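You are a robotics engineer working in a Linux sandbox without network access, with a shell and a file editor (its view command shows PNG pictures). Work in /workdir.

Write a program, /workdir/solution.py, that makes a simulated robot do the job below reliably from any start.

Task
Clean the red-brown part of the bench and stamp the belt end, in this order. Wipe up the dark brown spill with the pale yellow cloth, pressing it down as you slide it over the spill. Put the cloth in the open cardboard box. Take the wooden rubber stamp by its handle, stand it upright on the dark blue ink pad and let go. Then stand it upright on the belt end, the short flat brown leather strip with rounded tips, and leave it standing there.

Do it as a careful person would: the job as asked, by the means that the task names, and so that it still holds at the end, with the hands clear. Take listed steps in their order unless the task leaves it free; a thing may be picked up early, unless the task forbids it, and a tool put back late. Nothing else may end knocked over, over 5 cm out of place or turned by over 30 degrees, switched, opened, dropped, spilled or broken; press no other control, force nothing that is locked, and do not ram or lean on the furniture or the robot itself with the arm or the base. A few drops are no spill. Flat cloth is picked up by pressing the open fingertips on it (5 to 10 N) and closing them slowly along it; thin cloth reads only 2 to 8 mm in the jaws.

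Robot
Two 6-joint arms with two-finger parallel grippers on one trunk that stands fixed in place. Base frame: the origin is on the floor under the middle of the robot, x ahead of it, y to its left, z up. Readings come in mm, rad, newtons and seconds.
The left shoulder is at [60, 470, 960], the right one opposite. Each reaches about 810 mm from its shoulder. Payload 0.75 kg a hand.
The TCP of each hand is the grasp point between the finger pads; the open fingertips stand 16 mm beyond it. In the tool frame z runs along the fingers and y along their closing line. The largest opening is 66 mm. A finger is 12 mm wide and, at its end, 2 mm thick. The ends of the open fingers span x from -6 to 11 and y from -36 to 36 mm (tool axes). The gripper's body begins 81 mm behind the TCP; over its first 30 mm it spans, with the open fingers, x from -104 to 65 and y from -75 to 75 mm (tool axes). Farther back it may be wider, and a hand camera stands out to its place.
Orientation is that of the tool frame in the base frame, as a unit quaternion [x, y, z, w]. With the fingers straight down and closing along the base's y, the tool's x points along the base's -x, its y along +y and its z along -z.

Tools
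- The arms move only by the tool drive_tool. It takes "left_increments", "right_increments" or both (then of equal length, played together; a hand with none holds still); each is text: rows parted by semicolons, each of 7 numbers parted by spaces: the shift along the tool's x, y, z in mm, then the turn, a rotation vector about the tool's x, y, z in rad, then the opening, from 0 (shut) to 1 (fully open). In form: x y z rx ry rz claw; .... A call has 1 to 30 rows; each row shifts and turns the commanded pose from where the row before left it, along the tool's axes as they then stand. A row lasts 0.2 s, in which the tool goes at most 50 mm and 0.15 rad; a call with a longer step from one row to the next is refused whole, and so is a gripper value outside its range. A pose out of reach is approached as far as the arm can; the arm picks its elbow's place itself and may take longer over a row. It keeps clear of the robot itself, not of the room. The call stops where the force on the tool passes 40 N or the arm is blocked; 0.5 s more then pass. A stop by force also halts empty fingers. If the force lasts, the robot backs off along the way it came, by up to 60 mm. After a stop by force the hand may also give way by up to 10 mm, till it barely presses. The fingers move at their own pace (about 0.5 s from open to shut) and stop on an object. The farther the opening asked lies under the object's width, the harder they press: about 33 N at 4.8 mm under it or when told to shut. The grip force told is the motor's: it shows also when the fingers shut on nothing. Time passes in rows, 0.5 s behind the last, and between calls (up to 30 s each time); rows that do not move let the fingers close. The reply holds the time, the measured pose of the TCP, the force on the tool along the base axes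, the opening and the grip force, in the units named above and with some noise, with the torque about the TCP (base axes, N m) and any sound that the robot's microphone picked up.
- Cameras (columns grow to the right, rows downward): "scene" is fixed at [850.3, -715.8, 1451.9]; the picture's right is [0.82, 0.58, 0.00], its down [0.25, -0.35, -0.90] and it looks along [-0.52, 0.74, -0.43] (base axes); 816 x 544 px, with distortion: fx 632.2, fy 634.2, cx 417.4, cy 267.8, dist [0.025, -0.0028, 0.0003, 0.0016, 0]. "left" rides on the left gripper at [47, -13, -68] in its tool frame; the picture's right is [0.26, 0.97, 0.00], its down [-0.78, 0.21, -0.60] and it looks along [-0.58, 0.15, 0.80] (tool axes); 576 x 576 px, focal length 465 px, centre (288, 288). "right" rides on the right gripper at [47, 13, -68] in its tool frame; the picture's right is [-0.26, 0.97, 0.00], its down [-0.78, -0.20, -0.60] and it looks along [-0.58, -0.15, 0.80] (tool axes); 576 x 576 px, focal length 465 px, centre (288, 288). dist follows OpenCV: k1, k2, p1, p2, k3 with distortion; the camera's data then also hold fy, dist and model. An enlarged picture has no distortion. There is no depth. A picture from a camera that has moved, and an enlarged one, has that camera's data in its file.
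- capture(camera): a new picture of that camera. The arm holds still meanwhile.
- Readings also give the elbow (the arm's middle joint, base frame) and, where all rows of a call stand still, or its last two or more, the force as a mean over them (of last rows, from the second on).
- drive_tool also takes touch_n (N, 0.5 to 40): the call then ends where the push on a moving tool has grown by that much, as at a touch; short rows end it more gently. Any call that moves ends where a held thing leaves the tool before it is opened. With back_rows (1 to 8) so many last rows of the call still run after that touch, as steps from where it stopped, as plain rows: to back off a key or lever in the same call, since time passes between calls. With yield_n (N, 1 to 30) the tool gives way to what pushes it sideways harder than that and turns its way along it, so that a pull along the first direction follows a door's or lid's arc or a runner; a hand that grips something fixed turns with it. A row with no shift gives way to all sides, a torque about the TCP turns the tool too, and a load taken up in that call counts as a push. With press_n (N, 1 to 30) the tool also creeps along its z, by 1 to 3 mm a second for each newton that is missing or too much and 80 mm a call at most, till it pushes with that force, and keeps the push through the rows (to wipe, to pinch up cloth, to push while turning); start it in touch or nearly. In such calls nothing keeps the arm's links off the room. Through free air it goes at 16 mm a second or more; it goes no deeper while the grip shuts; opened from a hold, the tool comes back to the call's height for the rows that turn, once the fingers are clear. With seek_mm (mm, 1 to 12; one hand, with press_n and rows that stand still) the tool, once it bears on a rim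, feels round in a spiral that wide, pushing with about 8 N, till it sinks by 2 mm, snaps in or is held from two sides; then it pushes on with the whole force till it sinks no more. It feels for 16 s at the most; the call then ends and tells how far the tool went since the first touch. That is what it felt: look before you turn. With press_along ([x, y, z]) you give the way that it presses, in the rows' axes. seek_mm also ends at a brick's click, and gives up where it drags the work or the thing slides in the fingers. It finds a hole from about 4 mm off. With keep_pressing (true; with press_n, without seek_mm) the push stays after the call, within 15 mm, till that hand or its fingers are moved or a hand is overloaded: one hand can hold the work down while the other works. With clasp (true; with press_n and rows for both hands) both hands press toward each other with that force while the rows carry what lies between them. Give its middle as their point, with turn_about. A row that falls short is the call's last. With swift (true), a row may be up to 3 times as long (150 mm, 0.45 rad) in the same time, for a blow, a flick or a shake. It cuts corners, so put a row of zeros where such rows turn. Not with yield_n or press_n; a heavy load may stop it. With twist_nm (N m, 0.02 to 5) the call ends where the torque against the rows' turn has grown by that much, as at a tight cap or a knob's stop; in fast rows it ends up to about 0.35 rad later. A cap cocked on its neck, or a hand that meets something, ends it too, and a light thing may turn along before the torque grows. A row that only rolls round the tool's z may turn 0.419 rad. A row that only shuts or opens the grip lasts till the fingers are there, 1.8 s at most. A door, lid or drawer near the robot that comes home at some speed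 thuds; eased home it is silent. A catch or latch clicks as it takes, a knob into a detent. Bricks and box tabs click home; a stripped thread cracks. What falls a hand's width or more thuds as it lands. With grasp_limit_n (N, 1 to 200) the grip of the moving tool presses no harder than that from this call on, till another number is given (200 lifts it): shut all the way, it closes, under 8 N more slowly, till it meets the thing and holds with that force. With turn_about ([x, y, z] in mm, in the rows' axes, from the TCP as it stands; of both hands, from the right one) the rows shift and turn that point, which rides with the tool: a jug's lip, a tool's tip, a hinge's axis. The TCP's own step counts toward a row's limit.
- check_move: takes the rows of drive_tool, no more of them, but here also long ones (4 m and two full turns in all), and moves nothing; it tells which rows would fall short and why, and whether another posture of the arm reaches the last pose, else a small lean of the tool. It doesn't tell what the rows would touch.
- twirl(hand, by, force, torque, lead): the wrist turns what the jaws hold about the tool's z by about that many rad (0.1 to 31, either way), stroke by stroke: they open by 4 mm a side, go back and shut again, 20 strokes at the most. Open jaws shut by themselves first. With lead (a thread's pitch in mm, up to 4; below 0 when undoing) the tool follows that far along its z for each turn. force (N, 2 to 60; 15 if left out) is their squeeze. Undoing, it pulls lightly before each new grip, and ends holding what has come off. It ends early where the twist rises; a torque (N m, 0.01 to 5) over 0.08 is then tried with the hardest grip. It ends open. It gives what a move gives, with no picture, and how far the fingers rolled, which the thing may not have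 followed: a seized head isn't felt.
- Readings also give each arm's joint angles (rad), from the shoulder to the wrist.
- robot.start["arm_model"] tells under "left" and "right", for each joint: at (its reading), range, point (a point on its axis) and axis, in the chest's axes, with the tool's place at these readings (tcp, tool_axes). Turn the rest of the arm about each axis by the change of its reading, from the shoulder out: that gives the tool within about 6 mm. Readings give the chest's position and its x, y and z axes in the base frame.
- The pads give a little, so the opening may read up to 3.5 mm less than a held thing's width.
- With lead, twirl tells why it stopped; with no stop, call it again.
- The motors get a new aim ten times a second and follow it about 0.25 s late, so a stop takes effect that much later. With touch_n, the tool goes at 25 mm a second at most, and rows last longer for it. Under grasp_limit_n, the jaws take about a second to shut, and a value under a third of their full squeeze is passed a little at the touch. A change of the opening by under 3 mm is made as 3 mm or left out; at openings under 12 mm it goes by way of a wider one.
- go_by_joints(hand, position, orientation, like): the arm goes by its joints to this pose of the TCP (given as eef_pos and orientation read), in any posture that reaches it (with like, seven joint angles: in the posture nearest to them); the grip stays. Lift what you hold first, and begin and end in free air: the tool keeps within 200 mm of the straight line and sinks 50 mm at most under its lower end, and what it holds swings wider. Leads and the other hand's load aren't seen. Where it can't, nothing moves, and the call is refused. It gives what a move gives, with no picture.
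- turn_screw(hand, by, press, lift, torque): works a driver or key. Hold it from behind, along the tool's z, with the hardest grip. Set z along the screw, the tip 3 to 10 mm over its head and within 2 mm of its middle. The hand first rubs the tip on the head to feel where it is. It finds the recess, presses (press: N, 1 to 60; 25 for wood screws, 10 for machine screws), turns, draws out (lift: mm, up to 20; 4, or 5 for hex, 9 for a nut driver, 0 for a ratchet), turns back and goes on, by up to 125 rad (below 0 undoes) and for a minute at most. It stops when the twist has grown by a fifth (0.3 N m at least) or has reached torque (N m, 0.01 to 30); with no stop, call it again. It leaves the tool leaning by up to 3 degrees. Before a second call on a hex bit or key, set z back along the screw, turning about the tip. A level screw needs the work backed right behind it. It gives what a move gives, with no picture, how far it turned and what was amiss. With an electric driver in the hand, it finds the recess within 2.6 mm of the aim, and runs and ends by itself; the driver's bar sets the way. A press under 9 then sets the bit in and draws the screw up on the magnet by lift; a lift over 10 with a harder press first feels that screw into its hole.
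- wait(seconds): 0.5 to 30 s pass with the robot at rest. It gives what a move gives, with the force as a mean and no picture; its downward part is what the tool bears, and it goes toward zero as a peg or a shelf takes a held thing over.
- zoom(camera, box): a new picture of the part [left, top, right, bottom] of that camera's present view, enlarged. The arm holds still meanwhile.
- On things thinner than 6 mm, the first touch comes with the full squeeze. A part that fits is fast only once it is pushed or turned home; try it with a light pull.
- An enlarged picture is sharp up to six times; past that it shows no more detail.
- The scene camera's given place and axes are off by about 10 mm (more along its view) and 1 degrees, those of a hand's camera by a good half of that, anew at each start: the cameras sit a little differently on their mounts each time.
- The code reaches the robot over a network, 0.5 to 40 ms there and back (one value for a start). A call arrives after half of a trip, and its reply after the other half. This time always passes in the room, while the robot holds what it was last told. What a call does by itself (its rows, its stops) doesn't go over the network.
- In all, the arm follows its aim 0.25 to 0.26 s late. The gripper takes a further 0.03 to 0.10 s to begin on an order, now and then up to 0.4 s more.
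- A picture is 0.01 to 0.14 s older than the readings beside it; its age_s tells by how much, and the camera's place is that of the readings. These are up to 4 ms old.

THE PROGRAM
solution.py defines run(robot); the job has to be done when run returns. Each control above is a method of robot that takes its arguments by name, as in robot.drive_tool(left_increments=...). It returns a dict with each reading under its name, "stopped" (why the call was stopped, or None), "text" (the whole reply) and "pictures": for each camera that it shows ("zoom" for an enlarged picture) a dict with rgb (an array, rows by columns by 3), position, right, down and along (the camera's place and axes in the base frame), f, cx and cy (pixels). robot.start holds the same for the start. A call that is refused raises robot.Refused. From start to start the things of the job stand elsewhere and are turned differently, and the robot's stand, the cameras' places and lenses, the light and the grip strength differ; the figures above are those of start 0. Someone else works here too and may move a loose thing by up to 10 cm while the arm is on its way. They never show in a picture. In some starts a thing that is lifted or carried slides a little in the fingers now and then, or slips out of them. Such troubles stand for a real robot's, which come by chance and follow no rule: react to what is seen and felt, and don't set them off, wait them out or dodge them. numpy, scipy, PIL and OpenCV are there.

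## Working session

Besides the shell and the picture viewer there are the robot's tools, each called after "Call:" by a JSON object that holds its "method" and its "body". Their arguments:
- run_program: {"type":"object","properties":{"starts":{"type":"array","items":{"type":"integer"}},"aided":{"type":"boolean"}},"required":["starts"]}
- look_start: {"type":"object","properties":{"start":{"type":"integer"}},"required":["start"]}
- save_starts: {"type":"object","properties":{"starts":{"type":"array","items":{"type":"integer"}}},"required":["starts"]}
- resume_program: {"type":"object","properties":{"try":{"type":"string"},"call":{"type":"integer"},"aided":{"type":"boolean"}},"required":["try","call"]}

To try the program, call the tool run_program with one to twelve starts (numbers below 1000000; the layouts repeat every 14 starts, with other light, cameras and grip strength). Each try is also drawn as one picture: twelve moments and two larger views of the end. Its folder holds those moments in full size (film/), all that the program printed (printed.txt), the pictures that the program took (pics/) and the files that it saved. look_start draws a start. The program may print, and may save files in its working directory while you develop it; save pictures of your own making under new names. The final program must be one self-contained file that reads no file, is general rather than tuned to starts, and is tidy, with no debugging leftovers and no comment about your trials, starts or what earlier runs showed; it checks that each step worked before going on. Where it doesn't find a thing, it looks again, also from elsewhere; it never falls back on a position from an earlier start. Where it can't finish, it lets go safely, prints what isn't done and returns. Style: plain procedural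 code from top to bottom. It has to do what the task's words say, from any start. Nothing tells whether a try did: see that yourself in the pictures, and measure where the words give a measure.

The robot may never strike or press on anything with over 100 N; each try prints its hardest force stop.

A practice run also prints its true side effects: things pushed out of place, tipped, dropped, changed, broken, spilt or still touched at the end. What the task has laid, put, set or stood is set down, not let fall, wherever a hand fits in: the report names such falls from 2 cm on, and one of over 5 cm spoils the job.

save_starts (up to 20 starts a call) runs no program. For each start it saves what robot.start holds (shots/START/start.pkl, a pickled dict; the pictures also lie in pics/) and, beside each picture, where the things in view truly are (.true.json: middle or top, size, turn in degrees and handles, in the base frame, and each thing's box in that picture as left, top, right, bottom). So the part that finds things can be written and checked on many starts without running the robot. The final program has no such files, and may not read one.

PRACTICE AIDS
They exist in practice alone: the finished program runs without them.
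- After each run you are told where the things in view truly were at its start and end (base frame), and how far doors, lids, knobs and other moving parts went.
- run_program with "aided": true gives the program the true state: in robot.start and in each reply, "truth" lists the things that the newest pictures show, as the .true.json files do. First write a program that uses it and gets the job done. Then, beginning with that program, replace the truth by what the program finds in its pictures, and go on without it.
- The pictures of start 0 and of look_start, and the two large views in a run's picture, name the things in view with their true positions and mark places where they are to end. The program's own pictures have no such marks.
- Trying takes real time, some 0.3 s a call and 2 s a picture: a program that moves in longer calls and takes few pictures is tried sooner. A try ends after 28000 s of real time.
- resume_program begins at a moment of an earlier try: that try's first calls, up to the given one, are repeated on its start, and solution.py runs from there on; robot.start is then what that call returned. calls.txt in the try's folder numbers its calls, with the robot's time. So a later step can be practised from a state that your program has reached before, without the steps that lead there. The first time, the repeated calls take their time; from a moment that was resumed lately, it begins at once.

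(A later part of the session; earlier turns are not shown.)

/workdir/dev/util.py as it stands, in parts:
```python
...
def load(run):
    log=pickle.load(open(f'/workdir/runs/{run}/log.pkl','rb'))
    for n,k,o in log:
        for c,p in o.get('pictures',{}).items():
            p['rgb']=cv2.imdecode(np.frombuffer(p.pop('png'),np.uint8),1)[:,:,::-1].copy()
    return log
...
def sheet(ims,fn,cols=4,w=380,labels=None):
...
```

Call:
{"method": "run_program", "body": {"starts": [988330,813751,276726,710965,372712,59869,813378,356573,51010,559547,622912,441179]}}

```text
start 988330: the program ran to its end; ended at 203 s after 125 calls; force stops 0; side effects: none; picture: runs/021_start988330/film.png
truly, at the start (base frame, mm): polishing cloth middle [736.0, 224.0, 886.0], its own corners [[636.0, 221.0, 886.0], [737.0, 128.0, 886.0], [833.0, 226.0, 888.0], [732.0, 319.0, 886.0]], 100% lying open; offcut box middle [536.0, -48.0, 920.0], turned 6.0 degrees; rubber stamp middle [542.0, 310.0, 924.0], turned 172.0 degrees; ink pad middle [452.0, 128.0, 892.0], turned 24.0 degrees; belt end blank middle [361.0, 78.0, 887.0], turned -45.0 degrees
truly, at the end (base frame, mm): polishing cloth middle [534.0, -50.0, 903.0], its own corners [[479.0, -1.0, 892.0], [553.0, -62.0, 890.0], [559.0, -19.0, 900.0], [533.0, -26.0, 890.0]], 34% lying open; offcut box middle [536.0, -48.0, 920.0], turned 6.0 degrees; rubber stamp middle [361.0, 80.0, 928.0], turned 135.0 degrees; ink pad middle [452.0, 128.0, 892.0], turned 24.0 degrees; belt end blank middle [361.0, 78.0, 887.0], turned -45.0 degrees
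truly, parts that move: sanding drum turns from 0 (shut) to 360 (open) degrees: 0 at the start, 0 to 0 on the way, 0 at the end; rotary tool switch slides from 0 (shut) to 7 (open) mm: 0 at the start, 0 to 0 on the way, 0 at the end
The job is done.

start 813751: the program ran to its end; ended at 196 s after 131 calls; force stops 0; side effects: none; picture: runs/021_start813751/film.png
truly, at the start (base frame, mm): polishing cloth middle [701.0, 259.0, 886.0], its own corners [[600.0, 256.0, 886.0], [702.0, 163.0, 886.0], [798.0, 261.0, 888.0], [697.0, 354.0, 886.0]], 100% lying open; offcut box middle [466.0, -12.0, 920.0], turned 35.0 degrees; rubber stamp middle [576.0, 348.0, 924.0], turned 41.0 degrees; ink pad middle [392.0, 206.0, 892.0], turned -70.0 degrees; belt end blank middle [325.0, 113.0, 887.0], turned -45.0 degrees
truly, at the end (base frame, mm): polishing cloth middle [475.0, -9.0, 909.0], its own corners [[466.0, 42.0, 892.0], [470.0, -8.0, 890.0], [542.0, -36.0, 899.0], [462.0, -8.0, 902.0]], 32% lying open; offcut box middle [466.0, -12.0, 920.0], turned 35.0 degrees; rubber stamp middle [325.0, 114.0, 928.0], turned 135.0 degrees; ink pad middle [392.0, 206.0, 892.0], turned -70.0 degrees; belt end blank middle [325.0, 113.0, 887.0], turned -45.0 degrees
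truly, parts that move: sanding drum turns from 0 (shut) to 360 (open) degrees: 0 at the start, 0 to 0 on the way, 0 at the end
The job is done.

start 276726: the program ran to its end; ended at 197 s after 129 calls; force stops 0; side effects: none; picture: runs/021_start276726/film.png
truly, at the start (base frame, mm): polishing cloth middle [701.0, 259.0, 886.0], its own corners [[600.0, 256.0, 886.0], [702.0, 163.0, 886.0], [798.0, 261.0, 888.0], [697.0, 354.0, 886.0]], 100% lying open; offcut box middle [489.0, -6.0, 920.0], turned -103.0 degrees; rubber stamp middle [503.0, 394.0, 924.0], turned -25.0 degrees; ink pad middle [373.0, 225.0, 892.0], turned -72.0 degrees; belt end blank middle [325.0, 113.0, 887.0], turned -45.0 degrees; small leather offcut middle [468.0, 43.0, 890.0], turned -104.0 degrees
truly, at the end (base frame, mm): polishing cloth middle [491.0, 2.0, 904.0], its own corners [[436.0, 63.0, 890.0], [489.0, -7.0, 890.0], [540.0, 11.0, 895.0], [483.0, 27.0, 892.0]], 39% lying open; offcut box middle [489.0, -6.0, 920.0], turned -103.0 degrees; rubber stamp middle [325.0, 110.0, 928.0], turned -45.0 degrees; ink pad middle [373.0, 225.0, 892.0], turned -72.0 degrees; belt end blank middle [325.0, 113.0, 887.0], turned -45.0 degrees
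truly, parts that move: sanding drum turns from 0 (shut) to 360 (open) degrees: 0 at the start, 0 to 0 on the way, 0 at the end; rotary tool switch slides from 0 (shut) to 7 (open) mm: 0 at the start, 0 to 0 on the way, 0 at the end
The job is done.

start 710965: the program ran to its end; ended at 205 s after 134 calls; force stops 1, the hardest at 40 N; side effects: none; picture: runs/021_start710965/film.png
truly, at the start (base frame, mm): polishing cloth middle [701.0, 259.0, 886.0], its own corners [[600.0, 256.0, 886.0], [702.0, 163.0, 886.0], [798.0, 261.0, 888.0], [697.0, 354.0, 886.0]], 100% lying open; offcut box middle [549.0, -21.0, 920.0], turned 38.0 degrees; rubber stamp middle [576.0, 297.0, 924.0], turned 156.0 degrees; ink pad middle [445.0, 124.0, 892.0], turned -56.0 degrees; belt end blank middle [325.0, 113.0, 887.0], turned -45.0 degrees; small leather offcut middle [495.0, -23.0, 890.0], turned 54.0 degrees
truly, at the end (base frame, mm): polishing cloth middle [540.0, -16.0, 906.0], its own corners [[527.0, 39.0, 890.0], [540.0, -37.0, 890.0], [573.0, -28.0, 898.0], [522.0, 33.0, 892.0]], 27% lying open; offcut box middle [549.0, -21.0, 920.0], turned 37.0 degrees; rubber stamp middle [324.0, 113.0, 928.0], turned 135.0 degrees; ink pad middle [445.0, 124.0, 892.0], turned -56.0 degrees; belt end blank middle [325.0, 113.0, 887.0], turned -45.0 degrees
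truly, parts that move: sanding drum turns from 0 (shut) to 360 (open) degrees: 0 at the start, 0 to 0 on the way, 0 at the end; rotary tool switch slides from 0 (shut) to 7 (open) mm: 0 at the start, 0 to 0 on the way, 0 at the end
The job is done.

start 372712: the program ran to its end; ended at 194 s after 125 calls; force stops 0; side effects: none; picture: runs/021_start372712/film.png
truly, at the start (base frame, mm): polishing cloth middle [701.0, 259.0, 886.0], its own corners [[600.0, 256.0, 886.0], [702.0, 163.0, 886.0], [798.0, 261.0, 888.0], [697.0, 354.0, 886.0]], 100% lying open; offcut box middle [515.0, -28.0, 920.0], turned 33.0 degrees; rubber stamp middle [549.0, 356.0, 924.0], turned -73.0 degrees; ink pad middle [432.0, 125.0, 892.0], turned -35.0 degrees; belt end blank middle [325.0, 113.0, 887.0], turned -45.0 degrees
truly, at the end (base frame, mm): polishing cloth middle [517.0, -25.0, 907.0], its own corners [[486.0, 10.0, 890.0], [516.0, -50.0, 893.0], [579.0, -24.0, 892.0], [503.0, -3.0, 899.0]], 36% lying open; offcut box middle [515.0, -28.0, 920.0], turned 32.0 degrees; rubber stamp middle [327.0, 112.0, 928.0], turned -45.0 degrees; ink pad middle [432.0, 125.0, 892.0], turned -35.0 degrees; belt end blank middle [325.0, 113.0, 887.0], turned -45.0 degrees
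truly, parts that move: sanding drum turns from 0 (shut) to 360 (open) degrees: 0 at the start, 0 to 0 on the way, 0 at the end
The job is done.

start 59869: the program ran to its end; ended at 203 s after 133 calls; force stops 0; side effects: none; picture: runs/021_start59869/film.png
truly, at the start (base frame, mm): polishing cloth middle [701.0, 259.0, 886.0], its own corners [[600.0, 256.0, 886.0], [702.0, 163.0, 886.0], [798.0, 261.0, 888.0], [697.0, 354.0, 886.0]], 100% lying open; offcut box middle [559.0, -85.0, 920.0], turned 132.0 degrees; rubber stamp middle [539.0, 410.0, 924.0], turned 146.0 degrees; ink pad middle [448.0, 107.0, 892.0], turned 138.0 degrees; belt end blank middle [325.0, 113.0, 887.0], turned -45.0 degrees
truly, at the end (base frame, mm): polishing cloth middle [544.0, -69.0, 907.0], its own corners [[480.0, -27.0, 890.0], [550.0, -99.0, 899.0], [607.0, -79.0, 893.0], [545.0, -45.0, 896.0]], 33% lying open; offcut box middle [559.0, -85.0, 920.0], turned 132.0 degrees; rubber stamp middle [327.0, 112.0, 928.0], turned 136.0 degrees; ink pad middle [448.0, 107.0, 892.0], turned 138.0 degrees; belt end blank middle [325.0, 113.0, 887.0], turned -45.0 degrees
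truly, parts that move: sanding drum turns from 0 (shut) to 360 (open) degrees: 0 at the start, 0 to 0 on the way, 0 at the end; rotary tool switch slides from 0 (shut) to 7 (open) mm: 0 at the start, 0 to 0 on the way, 0 at the end
The job is done.

start 813378: the program ran to its end; ended at 200 s after 124 calls; force stops 0; side effects: none; picture: runs/021_start813378/film.png
truly, at the start (base frame, mm): polishing cloth middle [701.0, 259.0, 886.0], its own corners [[600.0, 256.0, 886.0], [702.0, 163.0, 886.0], [798.0, 261.0, 888.0], [697.0, 354.0, 886.0]], 100% lying open; offcut box middle [512.0, -76.0, 920.0], turned -51.0 degrees; rubber stamp middle [515.0, 364.0, 924.0], turned -60.0 degrees; ink pad middle [413.0, 264.0, 892.0], turned 123.0 degrees; belt end blank middle [325.0, 113.0, 887.0], turned -45.0 degrees
truly, at the end (base frame, mm): polishing cloth middle [497.0, -70.0, 899.0], its own corners [[467.0, 4.0, 890.0], [503.0, -77.0, 890.0], [552.0, -129.0, 896.0], [502.0, -24.0, 895.0]], 38% lying open; offcut box middle [512.0, -76.0, 920.0], turned -51.0 degrees; rubber stamp middle [326.0, 113.0, 928.0], turned -45.0 degrees; ink pad middle [413.0, 264.0, 892.0], turned 123.0 degrees; belt end blank middle [325.0, 113.0, 887.0], turned -45.0 degrees
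truly, parts that move: sanding drum turns from 0 (shut) to 360 (open) degrees: 0 at the start, 0 to 0 on the way, 0 at the end; rotary tool switch slides from 0 (shut) to 7 (open) mm: 0 at the start, 0 to 0 on the way, 0 at the end
The job is done.

start 356573: the program ran to its end; ended at 195 s after 124 calls; force stops 0; side effects: none; picture: runs/021_start356573/film.png
truly, at the start (base frame, mm): polishing cloth middle [701.0, 259.0, 886.0], its own corners [[600.0, 256.0, 886.0], [702.0, 163.0, 886.0], [798.0, 261.0, 888.0], [697.0, 354.0, 886.0]], 100% lying open; offcut box middle [510.0, -6.0, 920.0], turned -109.0 degrees; rubber stamp middle [564.0, 316.0, 924.0], turned -73.0 degrees; ink pad middle [394.0, 258.0, 892.0], turned -69.0 degrees; belt end blank middle [325.0, 113.0, 887.0], turned -45.0 degrees
truly, at the end (base frame, mm): polishing cloth middle [510.0, -3.0, 905.0], its own corners [[478.0, 55.0, 892.0], [489.0, 26.0, 892.0], [502.0, -34.0, 896.0], [507.0, 9.0, 890.0]], 34% lying open; offcut box middle [510.0, -6.0, 920.0], turned -110.0 degrees; rubber stamp middle [326.0, 113.0, 928.0], turned -45.0 degrees; ink pad middle [394.0, 258.0, 892.0], turned -69.0 degrees; belt end blank middle [325.0, 113.0, 887.0], turned -45.0 degrees
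truly, parts that move: sanding drum turns from 0 (shut) to 360 (open) degrees: 0 at the start, 0 to 0 on the way, 0 at the end; rotary tool switch slides from 0 (shut) to 7 (open) mm: 0 at the start, 0 to 0 on the way, 0 at the end
The job is done.

start 51010: the program ran to its end; ended at 190 s after 123 calls; force stops 0; side effects: none; picture: runs/021_start51010/film.png
truly, at the start (base frame, mm): polishing cloth middle [701.0, 259.0, 886.0], its own corners [[600.0, 256.0, 886.0], [702.0, 163.0, 886.0], [798.0, 261.0, 888.0], [697.0, 354.0, 886.0]], 100% lying open; offcut box middle [535.0, -30.0, 920.0], turned -48.0 degrees; rubber stamp middle [511.0, 346.0, 924.0], turned 128.0 degrees; ink pad middle [371.0, 205.0, 892.0], turned -115.0 degrees; belt end blank middle [325.0, 113.0, 887.0], turned -45.0 degrees; small leather offcut middle [483.0, -18.0, 890.0], turned -50.0 degrees
truly, at the end (base frame, mm): polishing cloth middle [526.0, -30.0, 906.0], its own corners [[461.0, 13.0, 890.0], [526.0, -44.0, 890.0], [591.0, -68.0, 894.0], [528.0, -1.0, 893.0]], 34% lying open; offcut box middle [535.0, -30.0, 920.0], turned -48.0 degrees; rubber stamp middle [327.0, 114.0, 928.0], turned 135.0 degrees; ink pad middle [371.0, 205.0, 892.0], turned -115.0 degrees; belt end blank middle [325.0, 113.0, 887.0], turned -45.0 degrees
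truly, parts that move: sanding drum turns from 0 (shut) to 360 (open) degrees: 0 at the start, 0 to 0 on the way, 0 at the end; rotary tool switch slides from 0 (shut) to 7 (open) mm: 0 at the start, 0 to 0 on the way, 0 at the end
The job is done.

start 559547: the program ran to its end; ended at 192 s after 124 calls; force stops 0; side effects: none; picture: runs/021_start559547/film.png
truly, at the start (base frame, mm): polishing cloth middle [701.0, 259.0, 886.0], its own corners [[600.0, 256.0, 886.0], [702.0, 163.0, 886.0], [798.0, 261.0, 888.0], [697.0, 354.0, 886.0]], 100% lying open; offcut box middle [523.0, -23.0, 920.0], turned -125.0 degrees; rubber stamp middle [506.0, 342.0, 924.0], turned -166.0 degrees; ink pad middle [409.0, 283.0, 892.0], turned 142.0 degrees; belt end blank middle [325.0, 113.0, 887.0], turned -45.0 degrees
truly, at the end (base frame, mm): polishing cloth middle [520.0, -23.0, 909.0], its own corners [[466.0, 9.0, 890.0], [516.0, -38.0, 890.0], [565.0, -66.0, 892.0], [516.0, 4.0, 894.0]], 29% lying open; offcut box middle [523.0, -23.0, 920.0], turned -126.0 degrees; rubber stamp middle [326.0, 115.0, 928.0], turned -45.0 degrees; ink pad middle [409.0, 283.0, 892.0], turned 142.0 degrees; belt end blank middle [325.0, 113.0, 887.0], turned -45.0 degrees
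truly, parts that move: rotary tool switch slides from 0 (shut) to 7 (open) mm: 0 at the start, 0 to 0 on the way, 0 at the end
The job is done.

start 622912: the program ran to its end; ended at 188 s after 126 calls; force stops 0; side effects: none; picture: runs/021_start622912/film.png
truly, at the start (base frame, mm): polishing cloth middle [701.0, 259.0, 886.0], its own corners [[600.0, 256.0, 886.0], [702.0, 163.0, 886.0], [798.0, 261.0, 888.0], [697.0, 354.0, 886.0]], 100% lying open; offcut box middle [484.0, -34.0, 920.0], turned 40.0 degrees; rubber stamp middle [605.0, 343.0, 924.0], turned -66.0 degrees; ink pad middle [417.0, 266.0, 892.0], turned 86.0 degrees; belt end blank middle [325.0, 113.0, 887.0], turned -45.0 degrees
truly, at the end (base frame, mm): polishing cloth middle [496.0, -37.0, 907.0], its own corners [[445.0, 5.0, 890.0], [485.0, -67.0, 920.0], [516.0, -26.0, 890.0], [489.0, -22.0, 890.0]], 27% lying open; offcut box middle [484.0, -34.0, 920.0], turned 40.0 degrees; rubber stamp middle [325.0, 114.0, 928.0], turned -45.0 degrees; ink pad middle [417.0, 266.0, 892.0], turned 86.0 degrees; belt end blank middle [325.0, 113.0, 887.0], turned -45.0 degrees
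truly, parts that move: sanding drum turns from 0 (shut) to 360 (open) degrees: 0 at the start, 0 to 0 on the way, 0 at the end; rotary tool switch slides from 0 (shut) to 7 (open) mm: 0 at the start, 0 to 0 on the way, 0 at the end
The job is done.

start 441179: the program ran to its end; ended at 244 s after 148 calls; force stops 0; side effects: none; picture: runs/021_start441179/film.png
truly, at the start (base frame, mm): polishing cloth middle [701.0, 259.0, 886.0], its own corners [[600.0, 256.0, 886.0], [702.0, 163.0, 886.0], [798.0, 261.0, 888.0], [697.0, 354.0, 886.0]], 100% lying open; offcut box middle [555.0, -33.0, 920.0], turned -146.0 degrees; rubber stamp middle [538.0, 332.0, 924.0], turned 43.0 degrees; ink pad middle [422.0, 286.0, 892.0], turned 89.0 degrees; belt end blank middle [325.0, 113.0, 887.0], turned -45.0 degrees
truly, at the end (base frame, mm): polishing cloth middle [549.0, -27.0, 905.0], its own corners [[485.0, -1.0, 890.0], [523.0, -35.0, 891.0], [596.0, -42.0, 892.0], [540.0, 2.0, 890.0]], 34% lying open; offcut box middle [555.0, -33.0, 920.0], turned -146.0 degrees; rubber stamp middle [323.0, 113.0, 928.0], turned 135.0 degrees; ink pad middle [422.0, 286.0, 892.0], turned 90.0 degrees; belt end blank middle [325.0, 113.0, 887.0], turned -45.0 degrees
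truly, parts that move: sanding drum turns from 0 (shut) to 360 (open) degrees: 0 at the start, 0 to 0 on the way, 0 at the end; rotary tool switch slides from 0 (shut) to 7 (open) mm: 0 at the start, 0 to 0 on the way, 0 at the end
The job is done.
```

```bash
cd /workdir/runs && ls 021_start710965 021_start710965/pics 021_start710965/film | head -80; head -c 1500 021_start710965/calls.txt; echo; grep -n -i "stop" 021_start710965/calls.txt | cut -c1-400; echo ---; cut -c1-110 021_start441179/calls.txt | sed -n 20,110p
```

```text
021_start710965:
calls.txt
film
film.png
pics
printed.txt
solution.py

021_start710965/film:
00_0s.png
01_11s.png
02_38s.png
03_54s.png
04_75s.png
05_87s.png
06_113s.png
07_122s.png
08_145s.png
09_163s.png
10_192s.png
11_205s.png

021_start710965/pics:
000_left.json
000_left.png
000_right.json
000_right.png
000_scene.json
000_scene.png
003_left.json
003_left.png
007_left.json
007_left.png
010_left.json
010_left.png
014_left.json
014_left.png
017_left.json
017_left.png
021_left.json
021_left.png
024_left.json
024_left.png
028_left.json
028_left.png
035_left.json
035_left.png
067_left.json
067_left.png
071_scene.json
071_scene.png
080_left.json
080_left.png
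084_left.json
084_left.png
087_left.json
087_left.png
091_left.json
091_left.png
094_left.json
094_left.png
108_left.json
108_left.png
111_left.json
111_left.png
119_left.json
119_left.png
122_left.json
122_left.png
126_left.json
126_left.png
129_left.json
129_left.png
132_left.json
132_left.png
140_left.json
140_left.png
146_left.json
146_left.png
158_left.json
1 1.6 s drive_tool
2 2.7 s wait
3 2.7 s capture
4 4.3 s drive_tool
5 5.3 s wait
6 5.3 s capture
7 6.9 s drive_tool
8 7.9 s wait
9 8.0 s capture
10 9.5 s drive_tool
11 10.6 s wait
12 10.6 s capture
13 12.9 s drive_tool
14 14.0 s wait
15 14.0 s capture
16 17.0 s drive_tool
17 18.0 s wait
18 18.1 s capture
19 19.6 s drive_tool
20 20.6 s wait
21 20.7 s capture
22 32.6 s drive_tool
23 33.6 s wait
24 33.6 s capture
25 36.4 s drive_tool
26 37.7 s drive_tool
27 38.9 s drive_tool
28 39.7 s drive_tool
29 40.8 s wait
30 40.8 s capture
31 42.4 s drive_tool
32 45.3 s drive_tool
33 54.3 s drive_tool
34 57.8 s drive_tool
35 62.6 s drive_tool
36 64.9 s drive_tool
37 66.2 s drive_tool
38 68.8 s drive_tool
39 75.3 s drive_tool
40 78.3 s drive_tool
41 81.1 s drive_tool
42 83.6 s drive_tool
43 84.9 s drive_tool
44 87.5 s drive_tool
45 88.8 s drive_tool
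46 91.3 s drive_tool
47 97.9 s drive_tool
48 102.0 s drive_tool
49 104.5 s drive_tool
50 105.4 s drive_tool
51 108.2 s drive_tool
52 109.2 s wait
53 109.2 s capture
54 112.6 s drive_tool
55 114.1 s wait
56 114.2 s capture
57 116.9 s drive_tool
58 118.0 s drive_tool
59 120.0 s drive_tool
60 121.5 s drive_tool
61 123.2 s drive_tool
62 125.1 s drive_tool
63 126.1 s wait
64 126.2 s capture
65 128.6 s drive_tool
66 129.6 s wait
67 129.7 s capture
68 132.0 s drive_tool
69 133.0 s wait
70 133.1 s capture
71 137.0 s drive_tool
72 138.1 s wait
73 138.1 s capture
74 139.5 s drive_tool
75 140.6 s wait
76 140.6 s capture
77 141.6 s drive_tool
78 142.5 s drive
---
20 20.1 s wait
21 20.1 s capture
22 32.3 s drive_tool
23 33.3 s wait
24 33.3 s capture
25 35.2 s drive_tool
26 36.5 s drive_tool
27 37.3 s drive_tool
28 38.3 s wait
29 38.3 s capture
30 39.9 s drive_tool
31 42.9 s drive_tool
32 52.0 s drive_tool
33 55.3 s drive_tool
34 56.7 s drive_tool
35 60.2 s drive_tool
36 62.7 s drive_tool
37 63.9 s drive_tool
38 66.4 s drive_tool
39 72.9 s drive_tool
40 78.5 s drive_tool
41 81.0 s drive_tool
42 83.7 s drive_tool
43 85.7 s drive_tool
44 88.0 s drive_tool
45 89.3 s drive_tool
46 91.8 s drive_tool
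47 98.4 s drive_tool
48 102.5 s drive_tool
49 105.1 s drive_tool
50 106.0 s drive_tool
51 108.8 s drive_tool
52 109.8 s wait
53 109.8 s capture
54 112.1 s drive_tool
55 113.1 s wait
56 113.1 s capture
57 116.7 s drive_tool
58 117.7 s wait
59 117.8 s capture
60 122.8 s drive_tool
61 123.8 s wait
62 123.8 s capture
63 131.1 s drive_tool
64 133.4 s drive_tool
65 134.7 s drive_tool
66 137.2 s drive_tool
67 143.8 s drive_tool
68 149.3 s drive_tool
69 151.8 s drive_tool
70 153.0 s drive_tool
71 156.7 s drive_tool
72 157.7 s wait
73 157.7 s capture
74 161.1 s drive_tool
75 162.6 s wait
76 162.6 s capture
77 165.5 s drive_tool
78 166.6 s drive_tool
79 168.3 s drive_tool
80 169.9 s drive_tool
81 171.6 s drive_tool
82 173.6 s drive_tool
83 174.6 s wait
84 174.6 s capture
85 177.3 s drive_tool
86 178.3 s wait
87 178.3 s capture
88 179.9 s drive_tool
89 180.9 s wait
90 180.9 s capture
91 183.0 s drive_tool
92 184.1 s wait
93 184.1 s capture
94 185.5 s drive_tool
95 186.5 s wait
96 186.5 s capture
97 187.5 s drive_tool
98 188.2 s drive_tool
99 190.3 s drive_tool
100 191.7 s drive_tool
101 193.2 s drive_tool
102 194.5 s drive_tool
103 195.5 s wait
104 195.5 s capture
105 196.3 s drive_tool
106 197.3 s wait
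107 197.3 s capture
108 198.2 s drive_tool
109 199.5 s drive_tool
110 201.6 s drive_tool
```

View /workdir/runs/021_start710965/film.png

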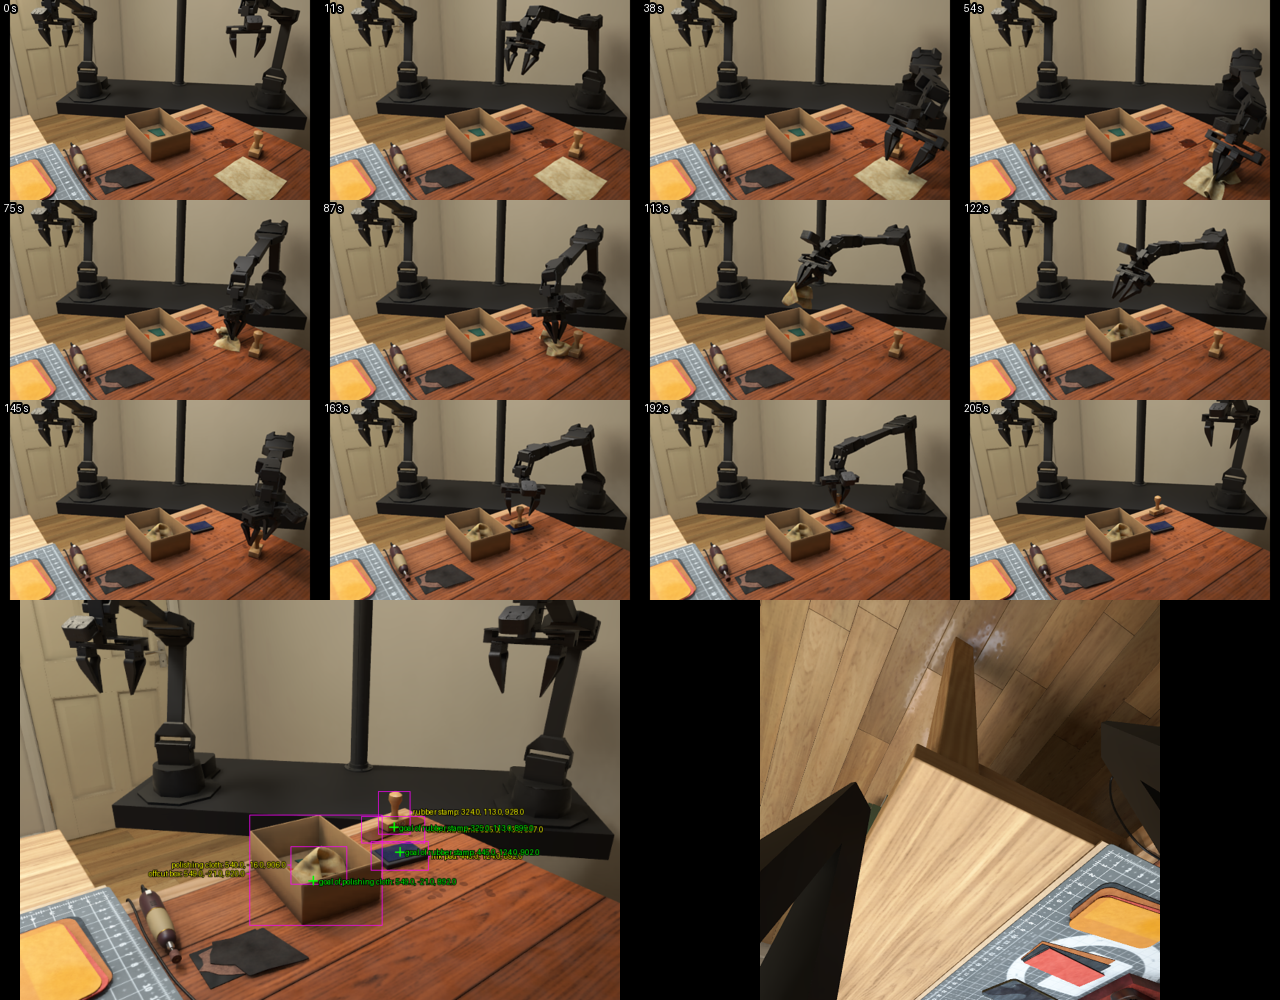

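```bash
cd /workdir/dev && cat util.py | head -40; cat > chk2.py <<'EOF'
# chk2.py runs...: from pics/ and film/ only: bench before / after (scene), stamp on pad, stamp on belt
import sys,glob,json,cv2,numpy as np
from util import sheet
ims=[];lab=[]
rd=lambda f:cv2.imread(f)[:,:,::-1]
for run in sys.argv[2:]:
    d=f'../runs/{run}'; F=sorted(glob.glob(d+'/film/*.png')); c=json.load(open(d+'/pics/000_scene.json'))
    c=c.get('camera',c)
    a,b=rd(F[0]),rd(F[-1]); s=a.shape[1]/816
    p=np.array([520,230,885.])-c['position']; z=p@c['along']; u=(c['cx']+c['f']*(p@c['right'])/z)*s; v=(c['cy']+c['f']*(p@c['down'])/z)*s; h=int(95*s)
    u=int(np.clip(u,h,a.shape[1]-h)); v=int(np.clip(v,h,a.shape[0]-h))
    P=sorted(glob.glob(d+'/pics/*_left.png'))
    ims+=[x[v-h:v+h,u-h:u+h] for x in (a,b)]+[rd(P[i])[:330,125:455] for i in (-8,-1)]; lab+=[run[9:]]*4
sheet([np.ascontiguousarray(i) for i in ims],sys.argv[1],4,320,lab)
EOF
cat ../runs/021_start710965/pics/000_scene.json | head -c 600; python -c "
import cv2;print(cv2.imread('/workdir/runs/021_start710965/film/00_0s.png').shape)"
python chk2.py a.jpg 021_start{988330,813751,276726,710965} && python chk2.py b.jpg 021_start{372712,59869,813378,356573} && python chk2.py c.jpg 021_start{51010,559547,622912,441179}
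```

```text
import pickle,cv2,numpy as np,json,glob
from scipy.spatial.transform import Rotation as Rot
def load(run):
    log=pickle.load(open(f'/workdir/runs/{run}/log.pkl','rb'))
    for n,k,o in log:
        for c,p in o.get('pictures',{}).items():
            p['rgb']=cv2.imdecode(np.frombuffer(p.pop('png'),np.uint8),1)[:,:,::-1].copy()
    return log
def shots(log,cam='left'):
    last=None;out=[]
    for i,(n,k,o) in enumerate(log):
        if 'left_eef_pos' in o: last=o
        if cam in o.get('pictures',{}): out.append((i,o['pictures'][cam],last))
    return out
def sheet(ims,fn,cols=4,w=380,labels=None):
    o=[]
    for i,im in enumerate(ims):
        if im.ndim==2: im=np.dstack([im]*3)
        im=cv2.resize(np.ascontiguousarray(im[:,:,::-1]).astype(np.uint8),(w,int(w*ims[0].shape[0]/ims[0].shape[1])),interpolation=cv2.INTER_AREA)
        cv2.putText(im,str(labels[i] if labels else i),(4,18),0,0.6,(0,255,0),2); o.append(im)
    while len(o)%cols: o.append(o[0]*0)
    cv2.imwrite(fn,np.vstack([np.hstack(o[i:i+cols]) for i in range(0,len(o),cols)]),[1,90])
{"position": [1274.9, 96.3, 1339.8], "right": [-0.1284, 0.9917, 0.0], "down": [0.3699, 0.0479, -0.9278], "along": [-0.9201, -0.1191, -0.373], "f": 680.9, "cx": 417.4, "cy": 267.8, "fy": 683.1, "dist": [0.025, -0.0028, 0.0003, 0.0016, 0], "model": "radial", "age_s": 0.095}(400, 640, 3)
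```

View /workdir/dev/a.jpg

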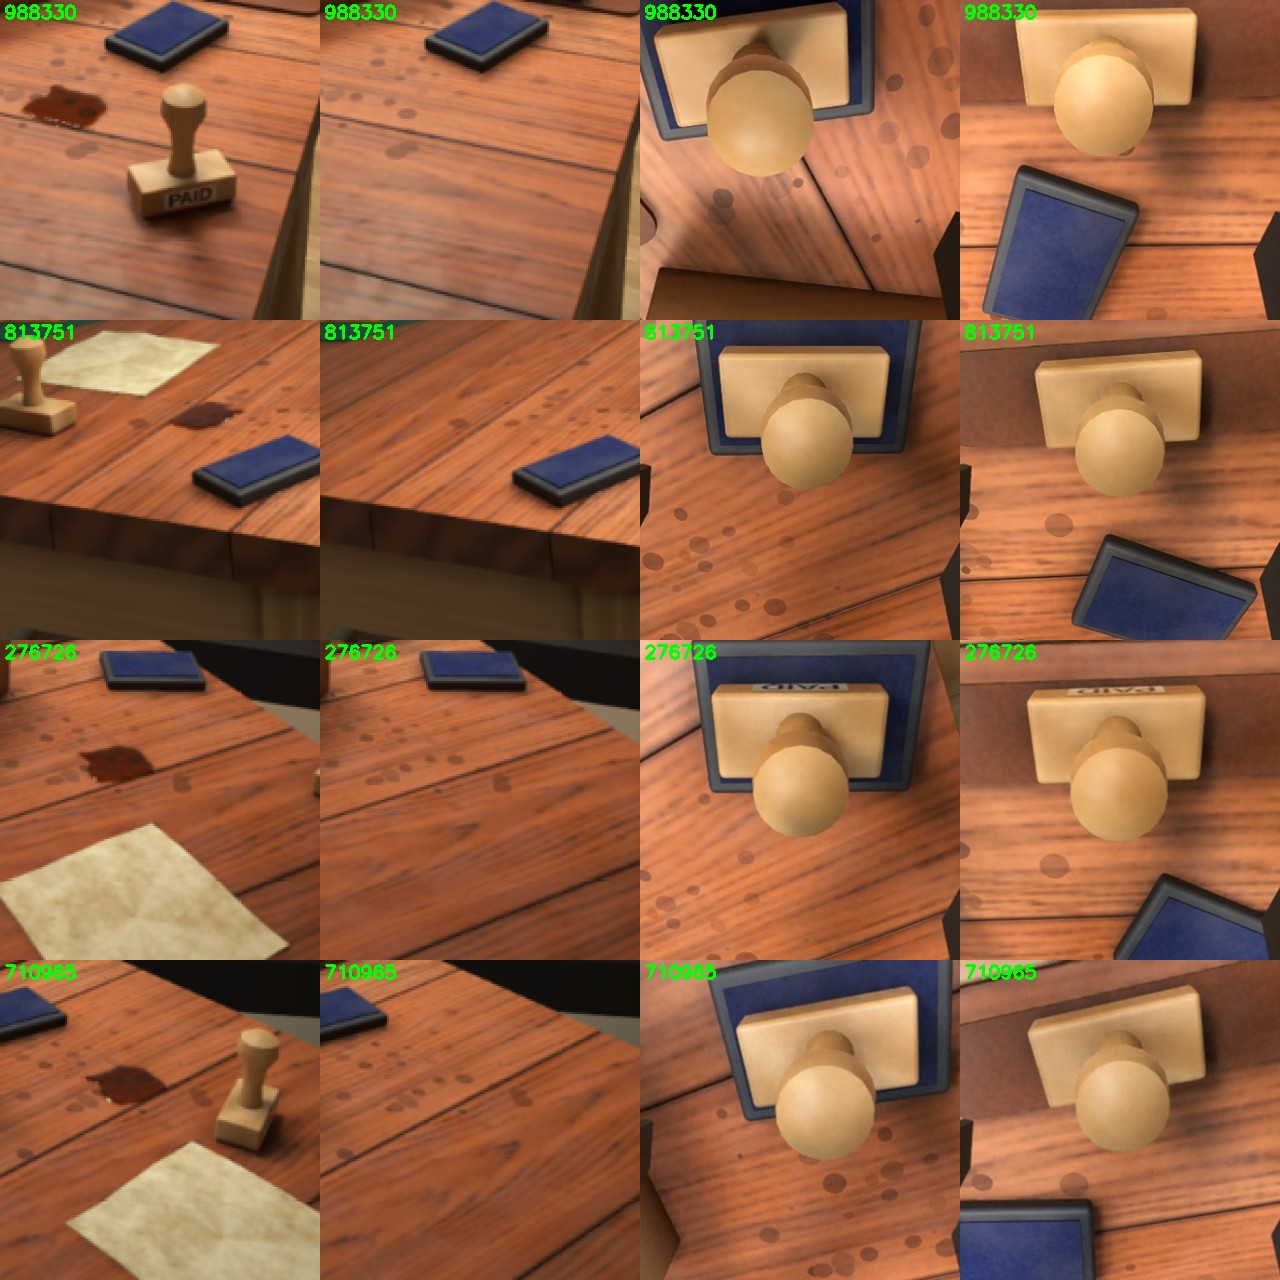

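View /workdir/dev/b.jpg

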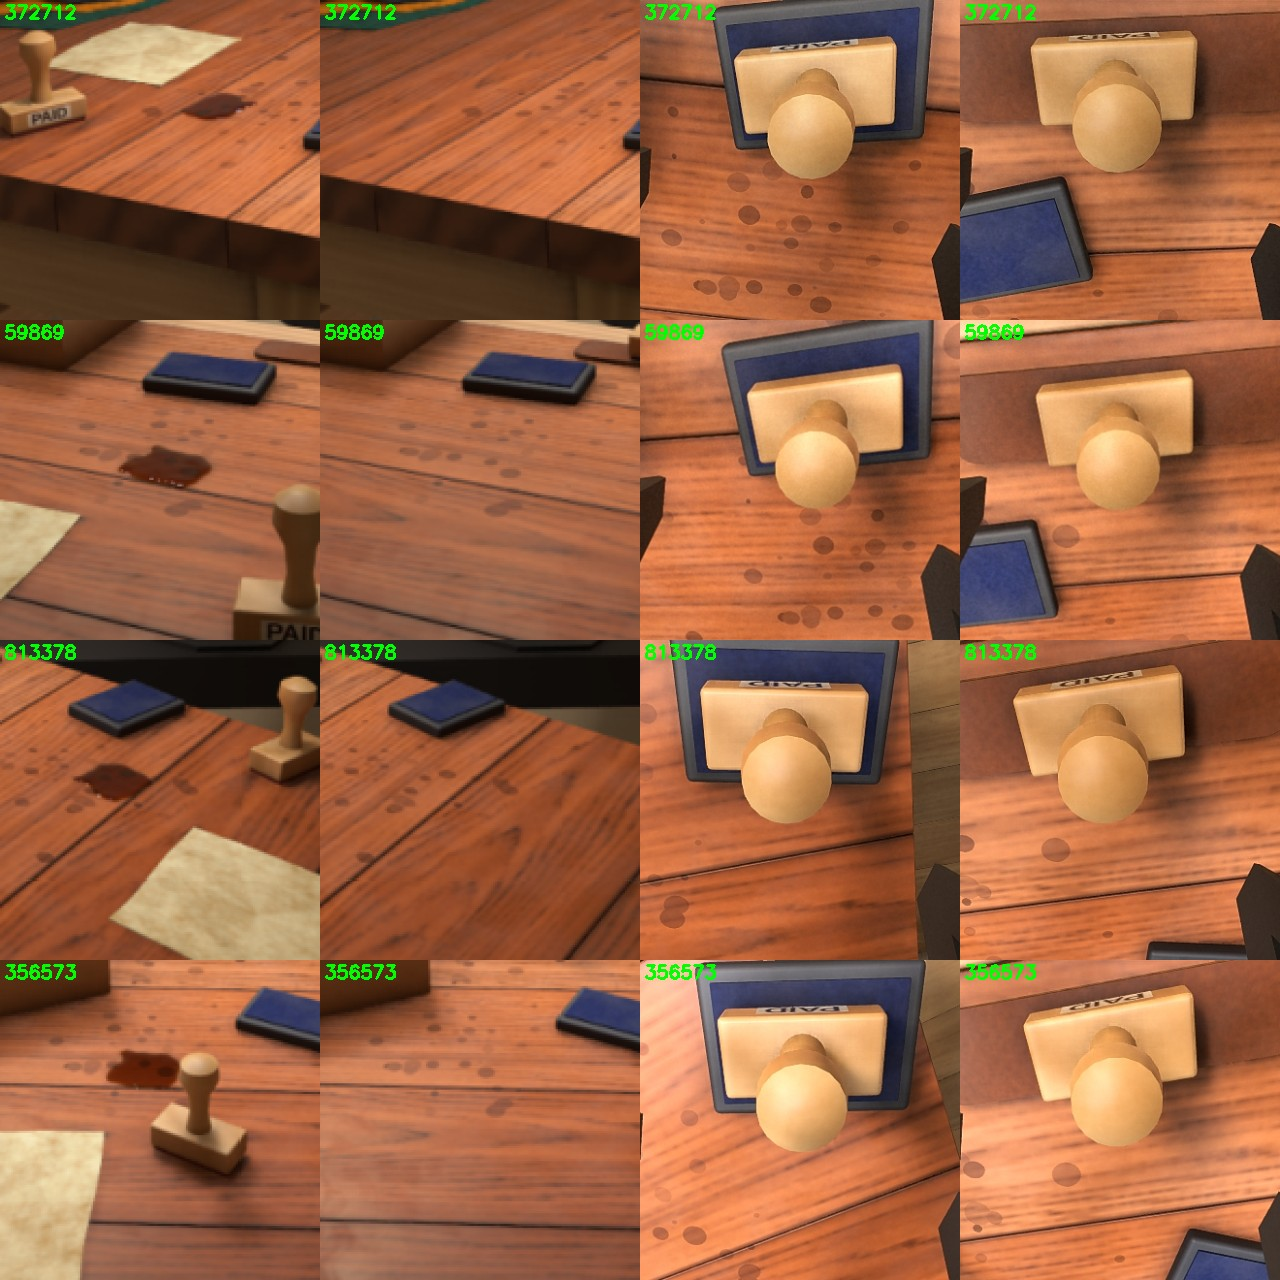

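View /workdir/dev/c.jpg

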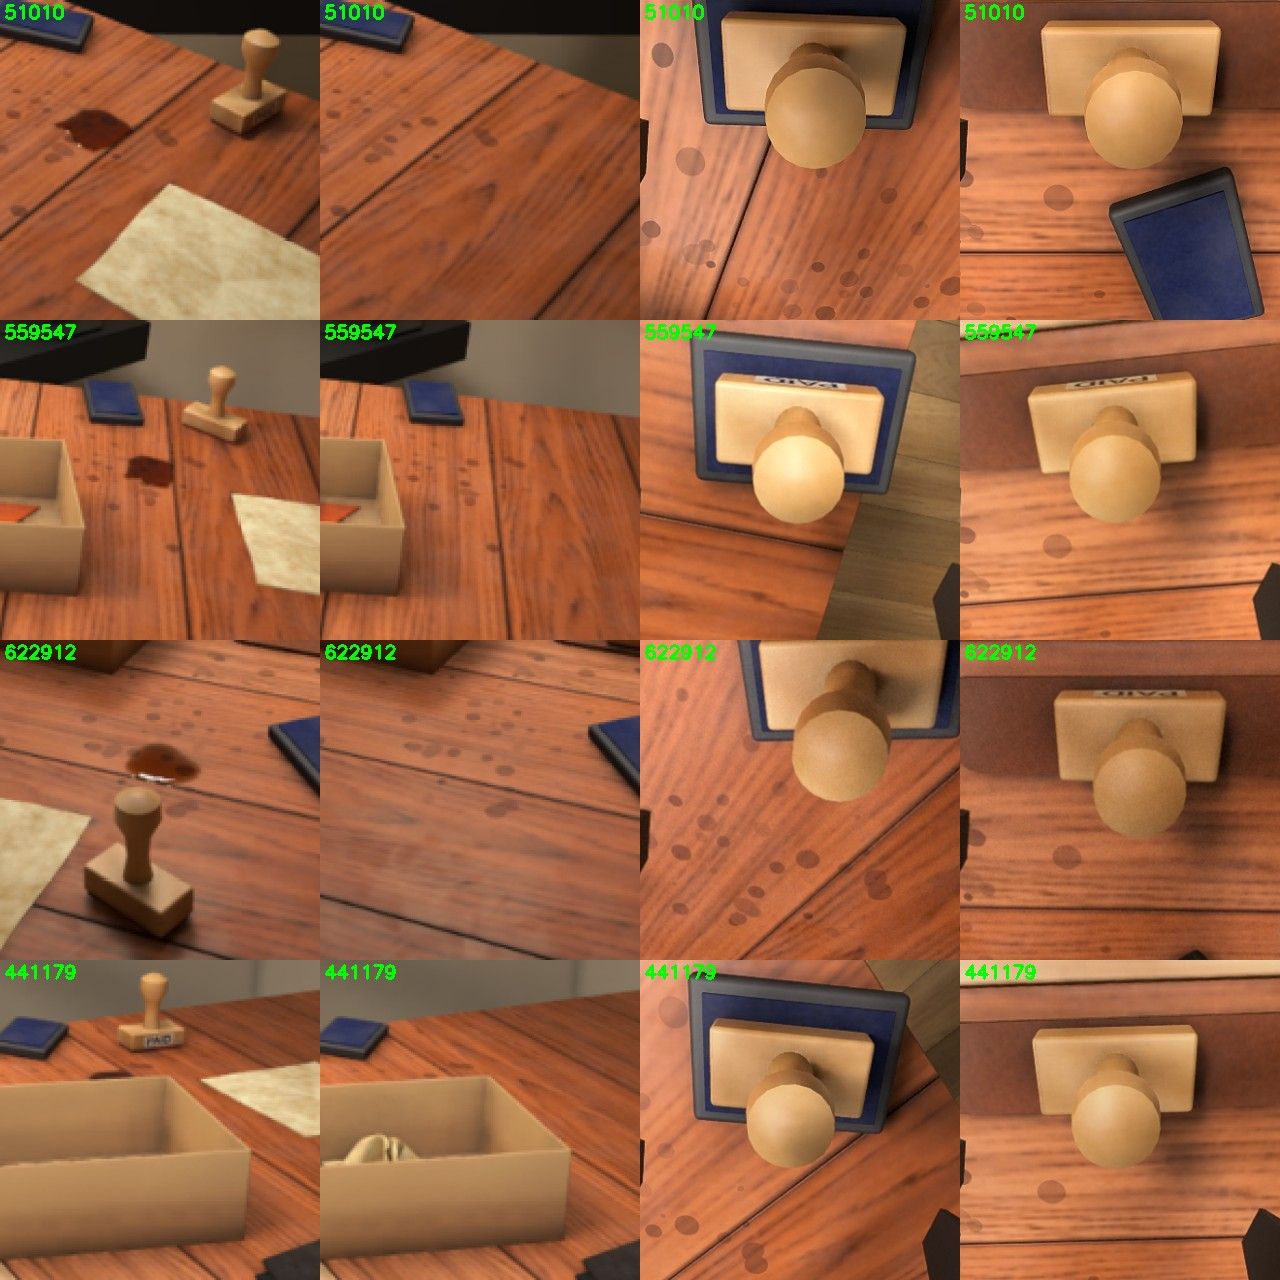

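```bash
cd /workdir/dev && python - <<'EOF'
import glob,cv2,numpy as np
from util import sheet
P=sorted(glob.glob('../runs/021_start441179/pics/*_left.png'))
print([p[-12:-9] for p in P])
sel=[P[3]]+P[9:20]
sheet([cv2.imread(p)[:,:,::-1] for p in sel],'a.jpg',4,380,[p[-12:-9] for p in sel])
EOF
```

```text
['000', '003', '007', '010', '014', '017', '021', '024', '028', '034', '068', '072', '075', '079', '093', '106', '109', '113', '116', '119', '128', '131', '139', '142', '145', '149', '152', '162', '167', '175']
```

View /workdir/dev/a.jpg

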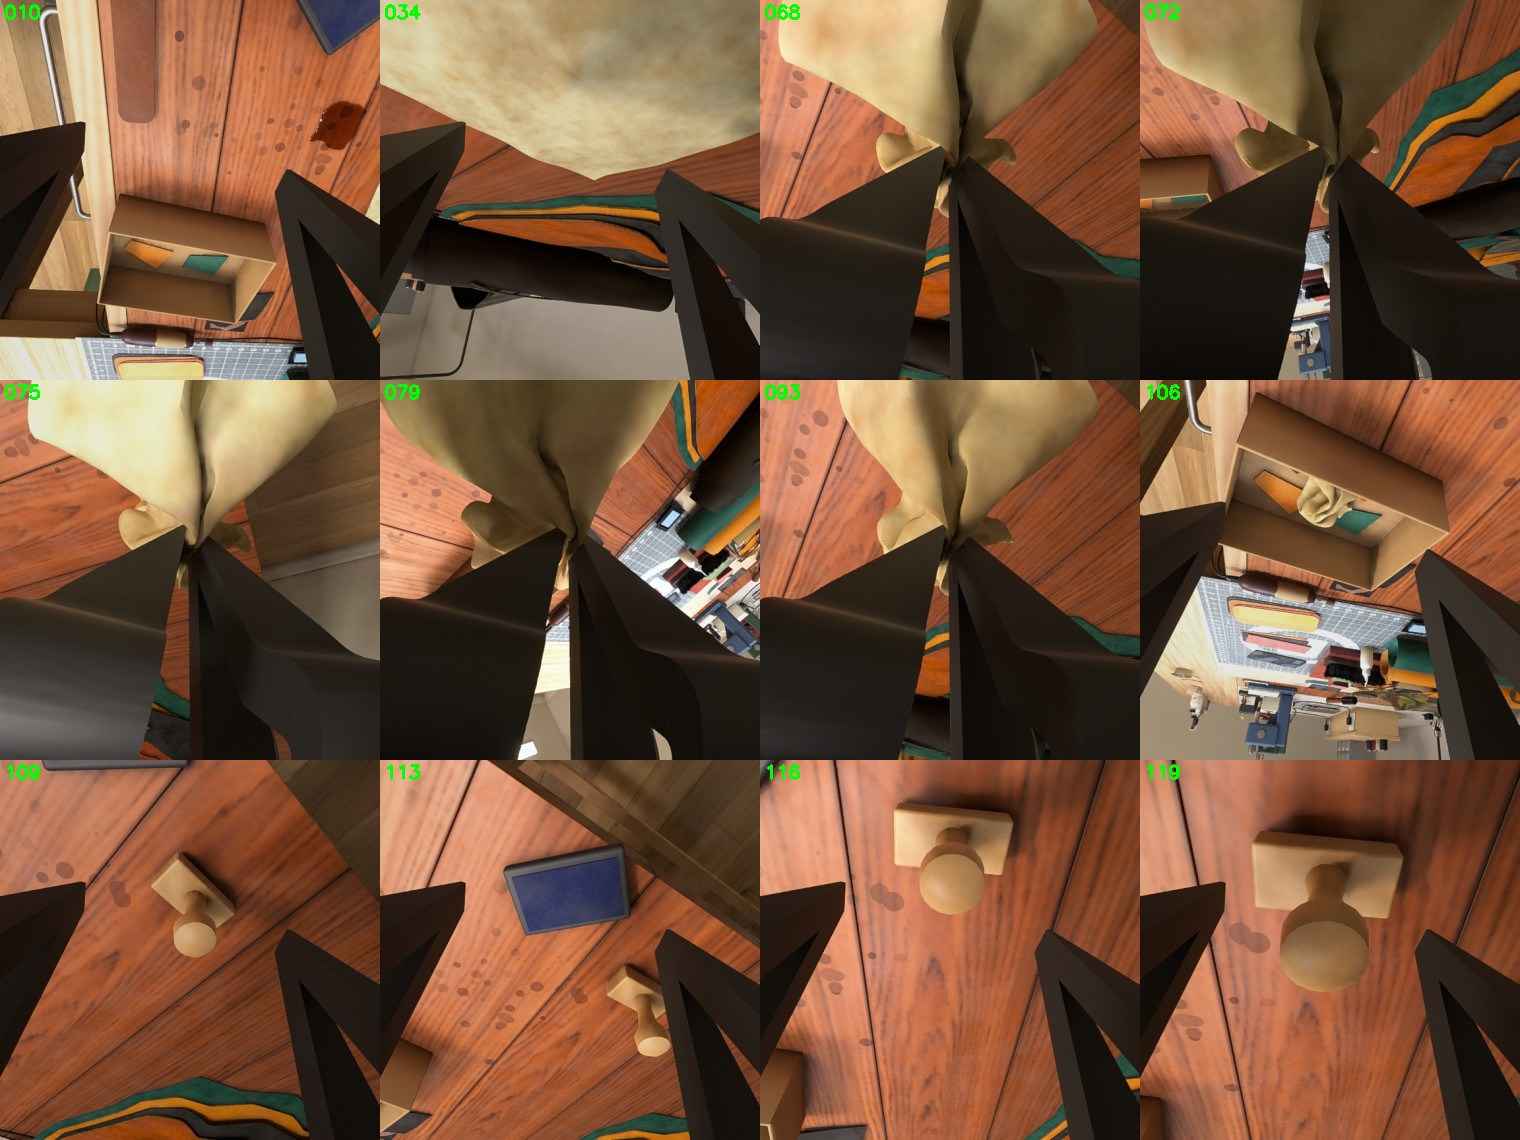

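```bash
cd /workdir/dev && cat off.py | head -60; cat > t35.py <<'EOF'
import glob,cv2,numpy as np,json
from util import sheet
ims=[];lab=[]
for d in sorted(glob.glob('../runs/02[1]_*')+glob.glob('../runs/01[56]_*')):
    for p in sorted(glob.glob(d+'/pics/*_left.png'))[10:16]:
        im=cv2.imread(p)[:,:,::-1]
        if im[520:570,240:330].mean()<60 and im[420:470,200:400].mean()<60: ims.append(im);lab.append(d[-6:]+':'+p[-12:-9])
print(len(ims))
sheet([i[:400] for i in ims[:48]],'a.jpg',8,200,lab)
EOF
python t35.py
```

```text
# offline helpers: calibrate from a logged run
from util import *
import time,os,types,sys
np.set_printoptions(suppress=True,linewidth=200,precision=2)
def module(*parts):
    m=types.ModuleType('sol'); exec(compile(''.join(open('/workdir/dev/'+p).read() for p in parts),'sol','exec'),m.__dict__); return m
SURV={i:('007' if i in (1,8,9) else '008')+f'_start{i}' for i in range(14)}
def truth(st):
    T={}
    for c in ['scene','left']:
        for t in json.load(open(f'/workdir/shots/{st%14}/pics/000_{c}.true.json'))['things']: T.setdefault(t['name'],t)
    return dict(cloth=T['polishing cloth'],box=T['offcut box'],stamp=T['rubber stamp'],pad=T['ink pad'],belt=T['belt end blank'])
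def rig_views(m,run,n=8):
    L=load(run); rig=m.make_rig(types.SimpleNamespace(start=L[0][2])); V=[]
    for i,p,r in shots(L)[:n]:
        rig.reading=r; V.append(m.hand_view(rig,p))
    m.calibrate(rig,V)
    return L,rig,V
S2={s:('009' if s in (15,26) else '010')+f'_start{s}' for s in range(15,29)}
def cached(s): return pickle.load(open(f'/workdir/dev/cache/{s}.pkl','rb'))
def draw(m,v,shape,place,axes,im=None,col=(0,255,0)):
    im=v.rgb.copy() if im is None else im
    P=m.evidence(v,shape,place,axes)
    if not P: return im
    P=P[0]
    for q in m.project(v,P): 
        if abs(q).max()<3000: cv2.circle(im,(int(q[0]*16),int(q[1]*16)),14,col,-1,cv2.LINE_AA,4)
    return im
def yawof(axes): return np.degrees(np.arctan2(axes[1,0],axes[0,0]))
PARTS=('p1_arm.py','p2_cam.py','p3_see.py','p4_look.py','p5_job.py')
def replay(m,run):
    """-> L, at(i) giving (rig as at picture i, view)"""
    L=load(run); S,inland=pickle.load(open(f'/workdir/runs/{run}/states.pkl','rb'))
    def at(i,cal=None):
        rig=types.SimpleNamespace(**pickle.loads(S[i])); rig.inland=inland; rig.scene=None; rig.robot=types.SimpleNamespace(start=L[0][2])
        last=pickle.loads(S[max(S)])
        if rig.wood is None:
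            for k in ('offsets','mount','bench','wood'): setattr(rig,k,last[k])
        rig.reading=[o for n,k,o in L[:i+1] if 'left_eef_pos' in o][-1]
        p=L[i][2]['pictures'].get('left')
        return rig,(m.describe(m.hand_view(rig,p),rig.wood) if p else None)
    return L,at
38
```

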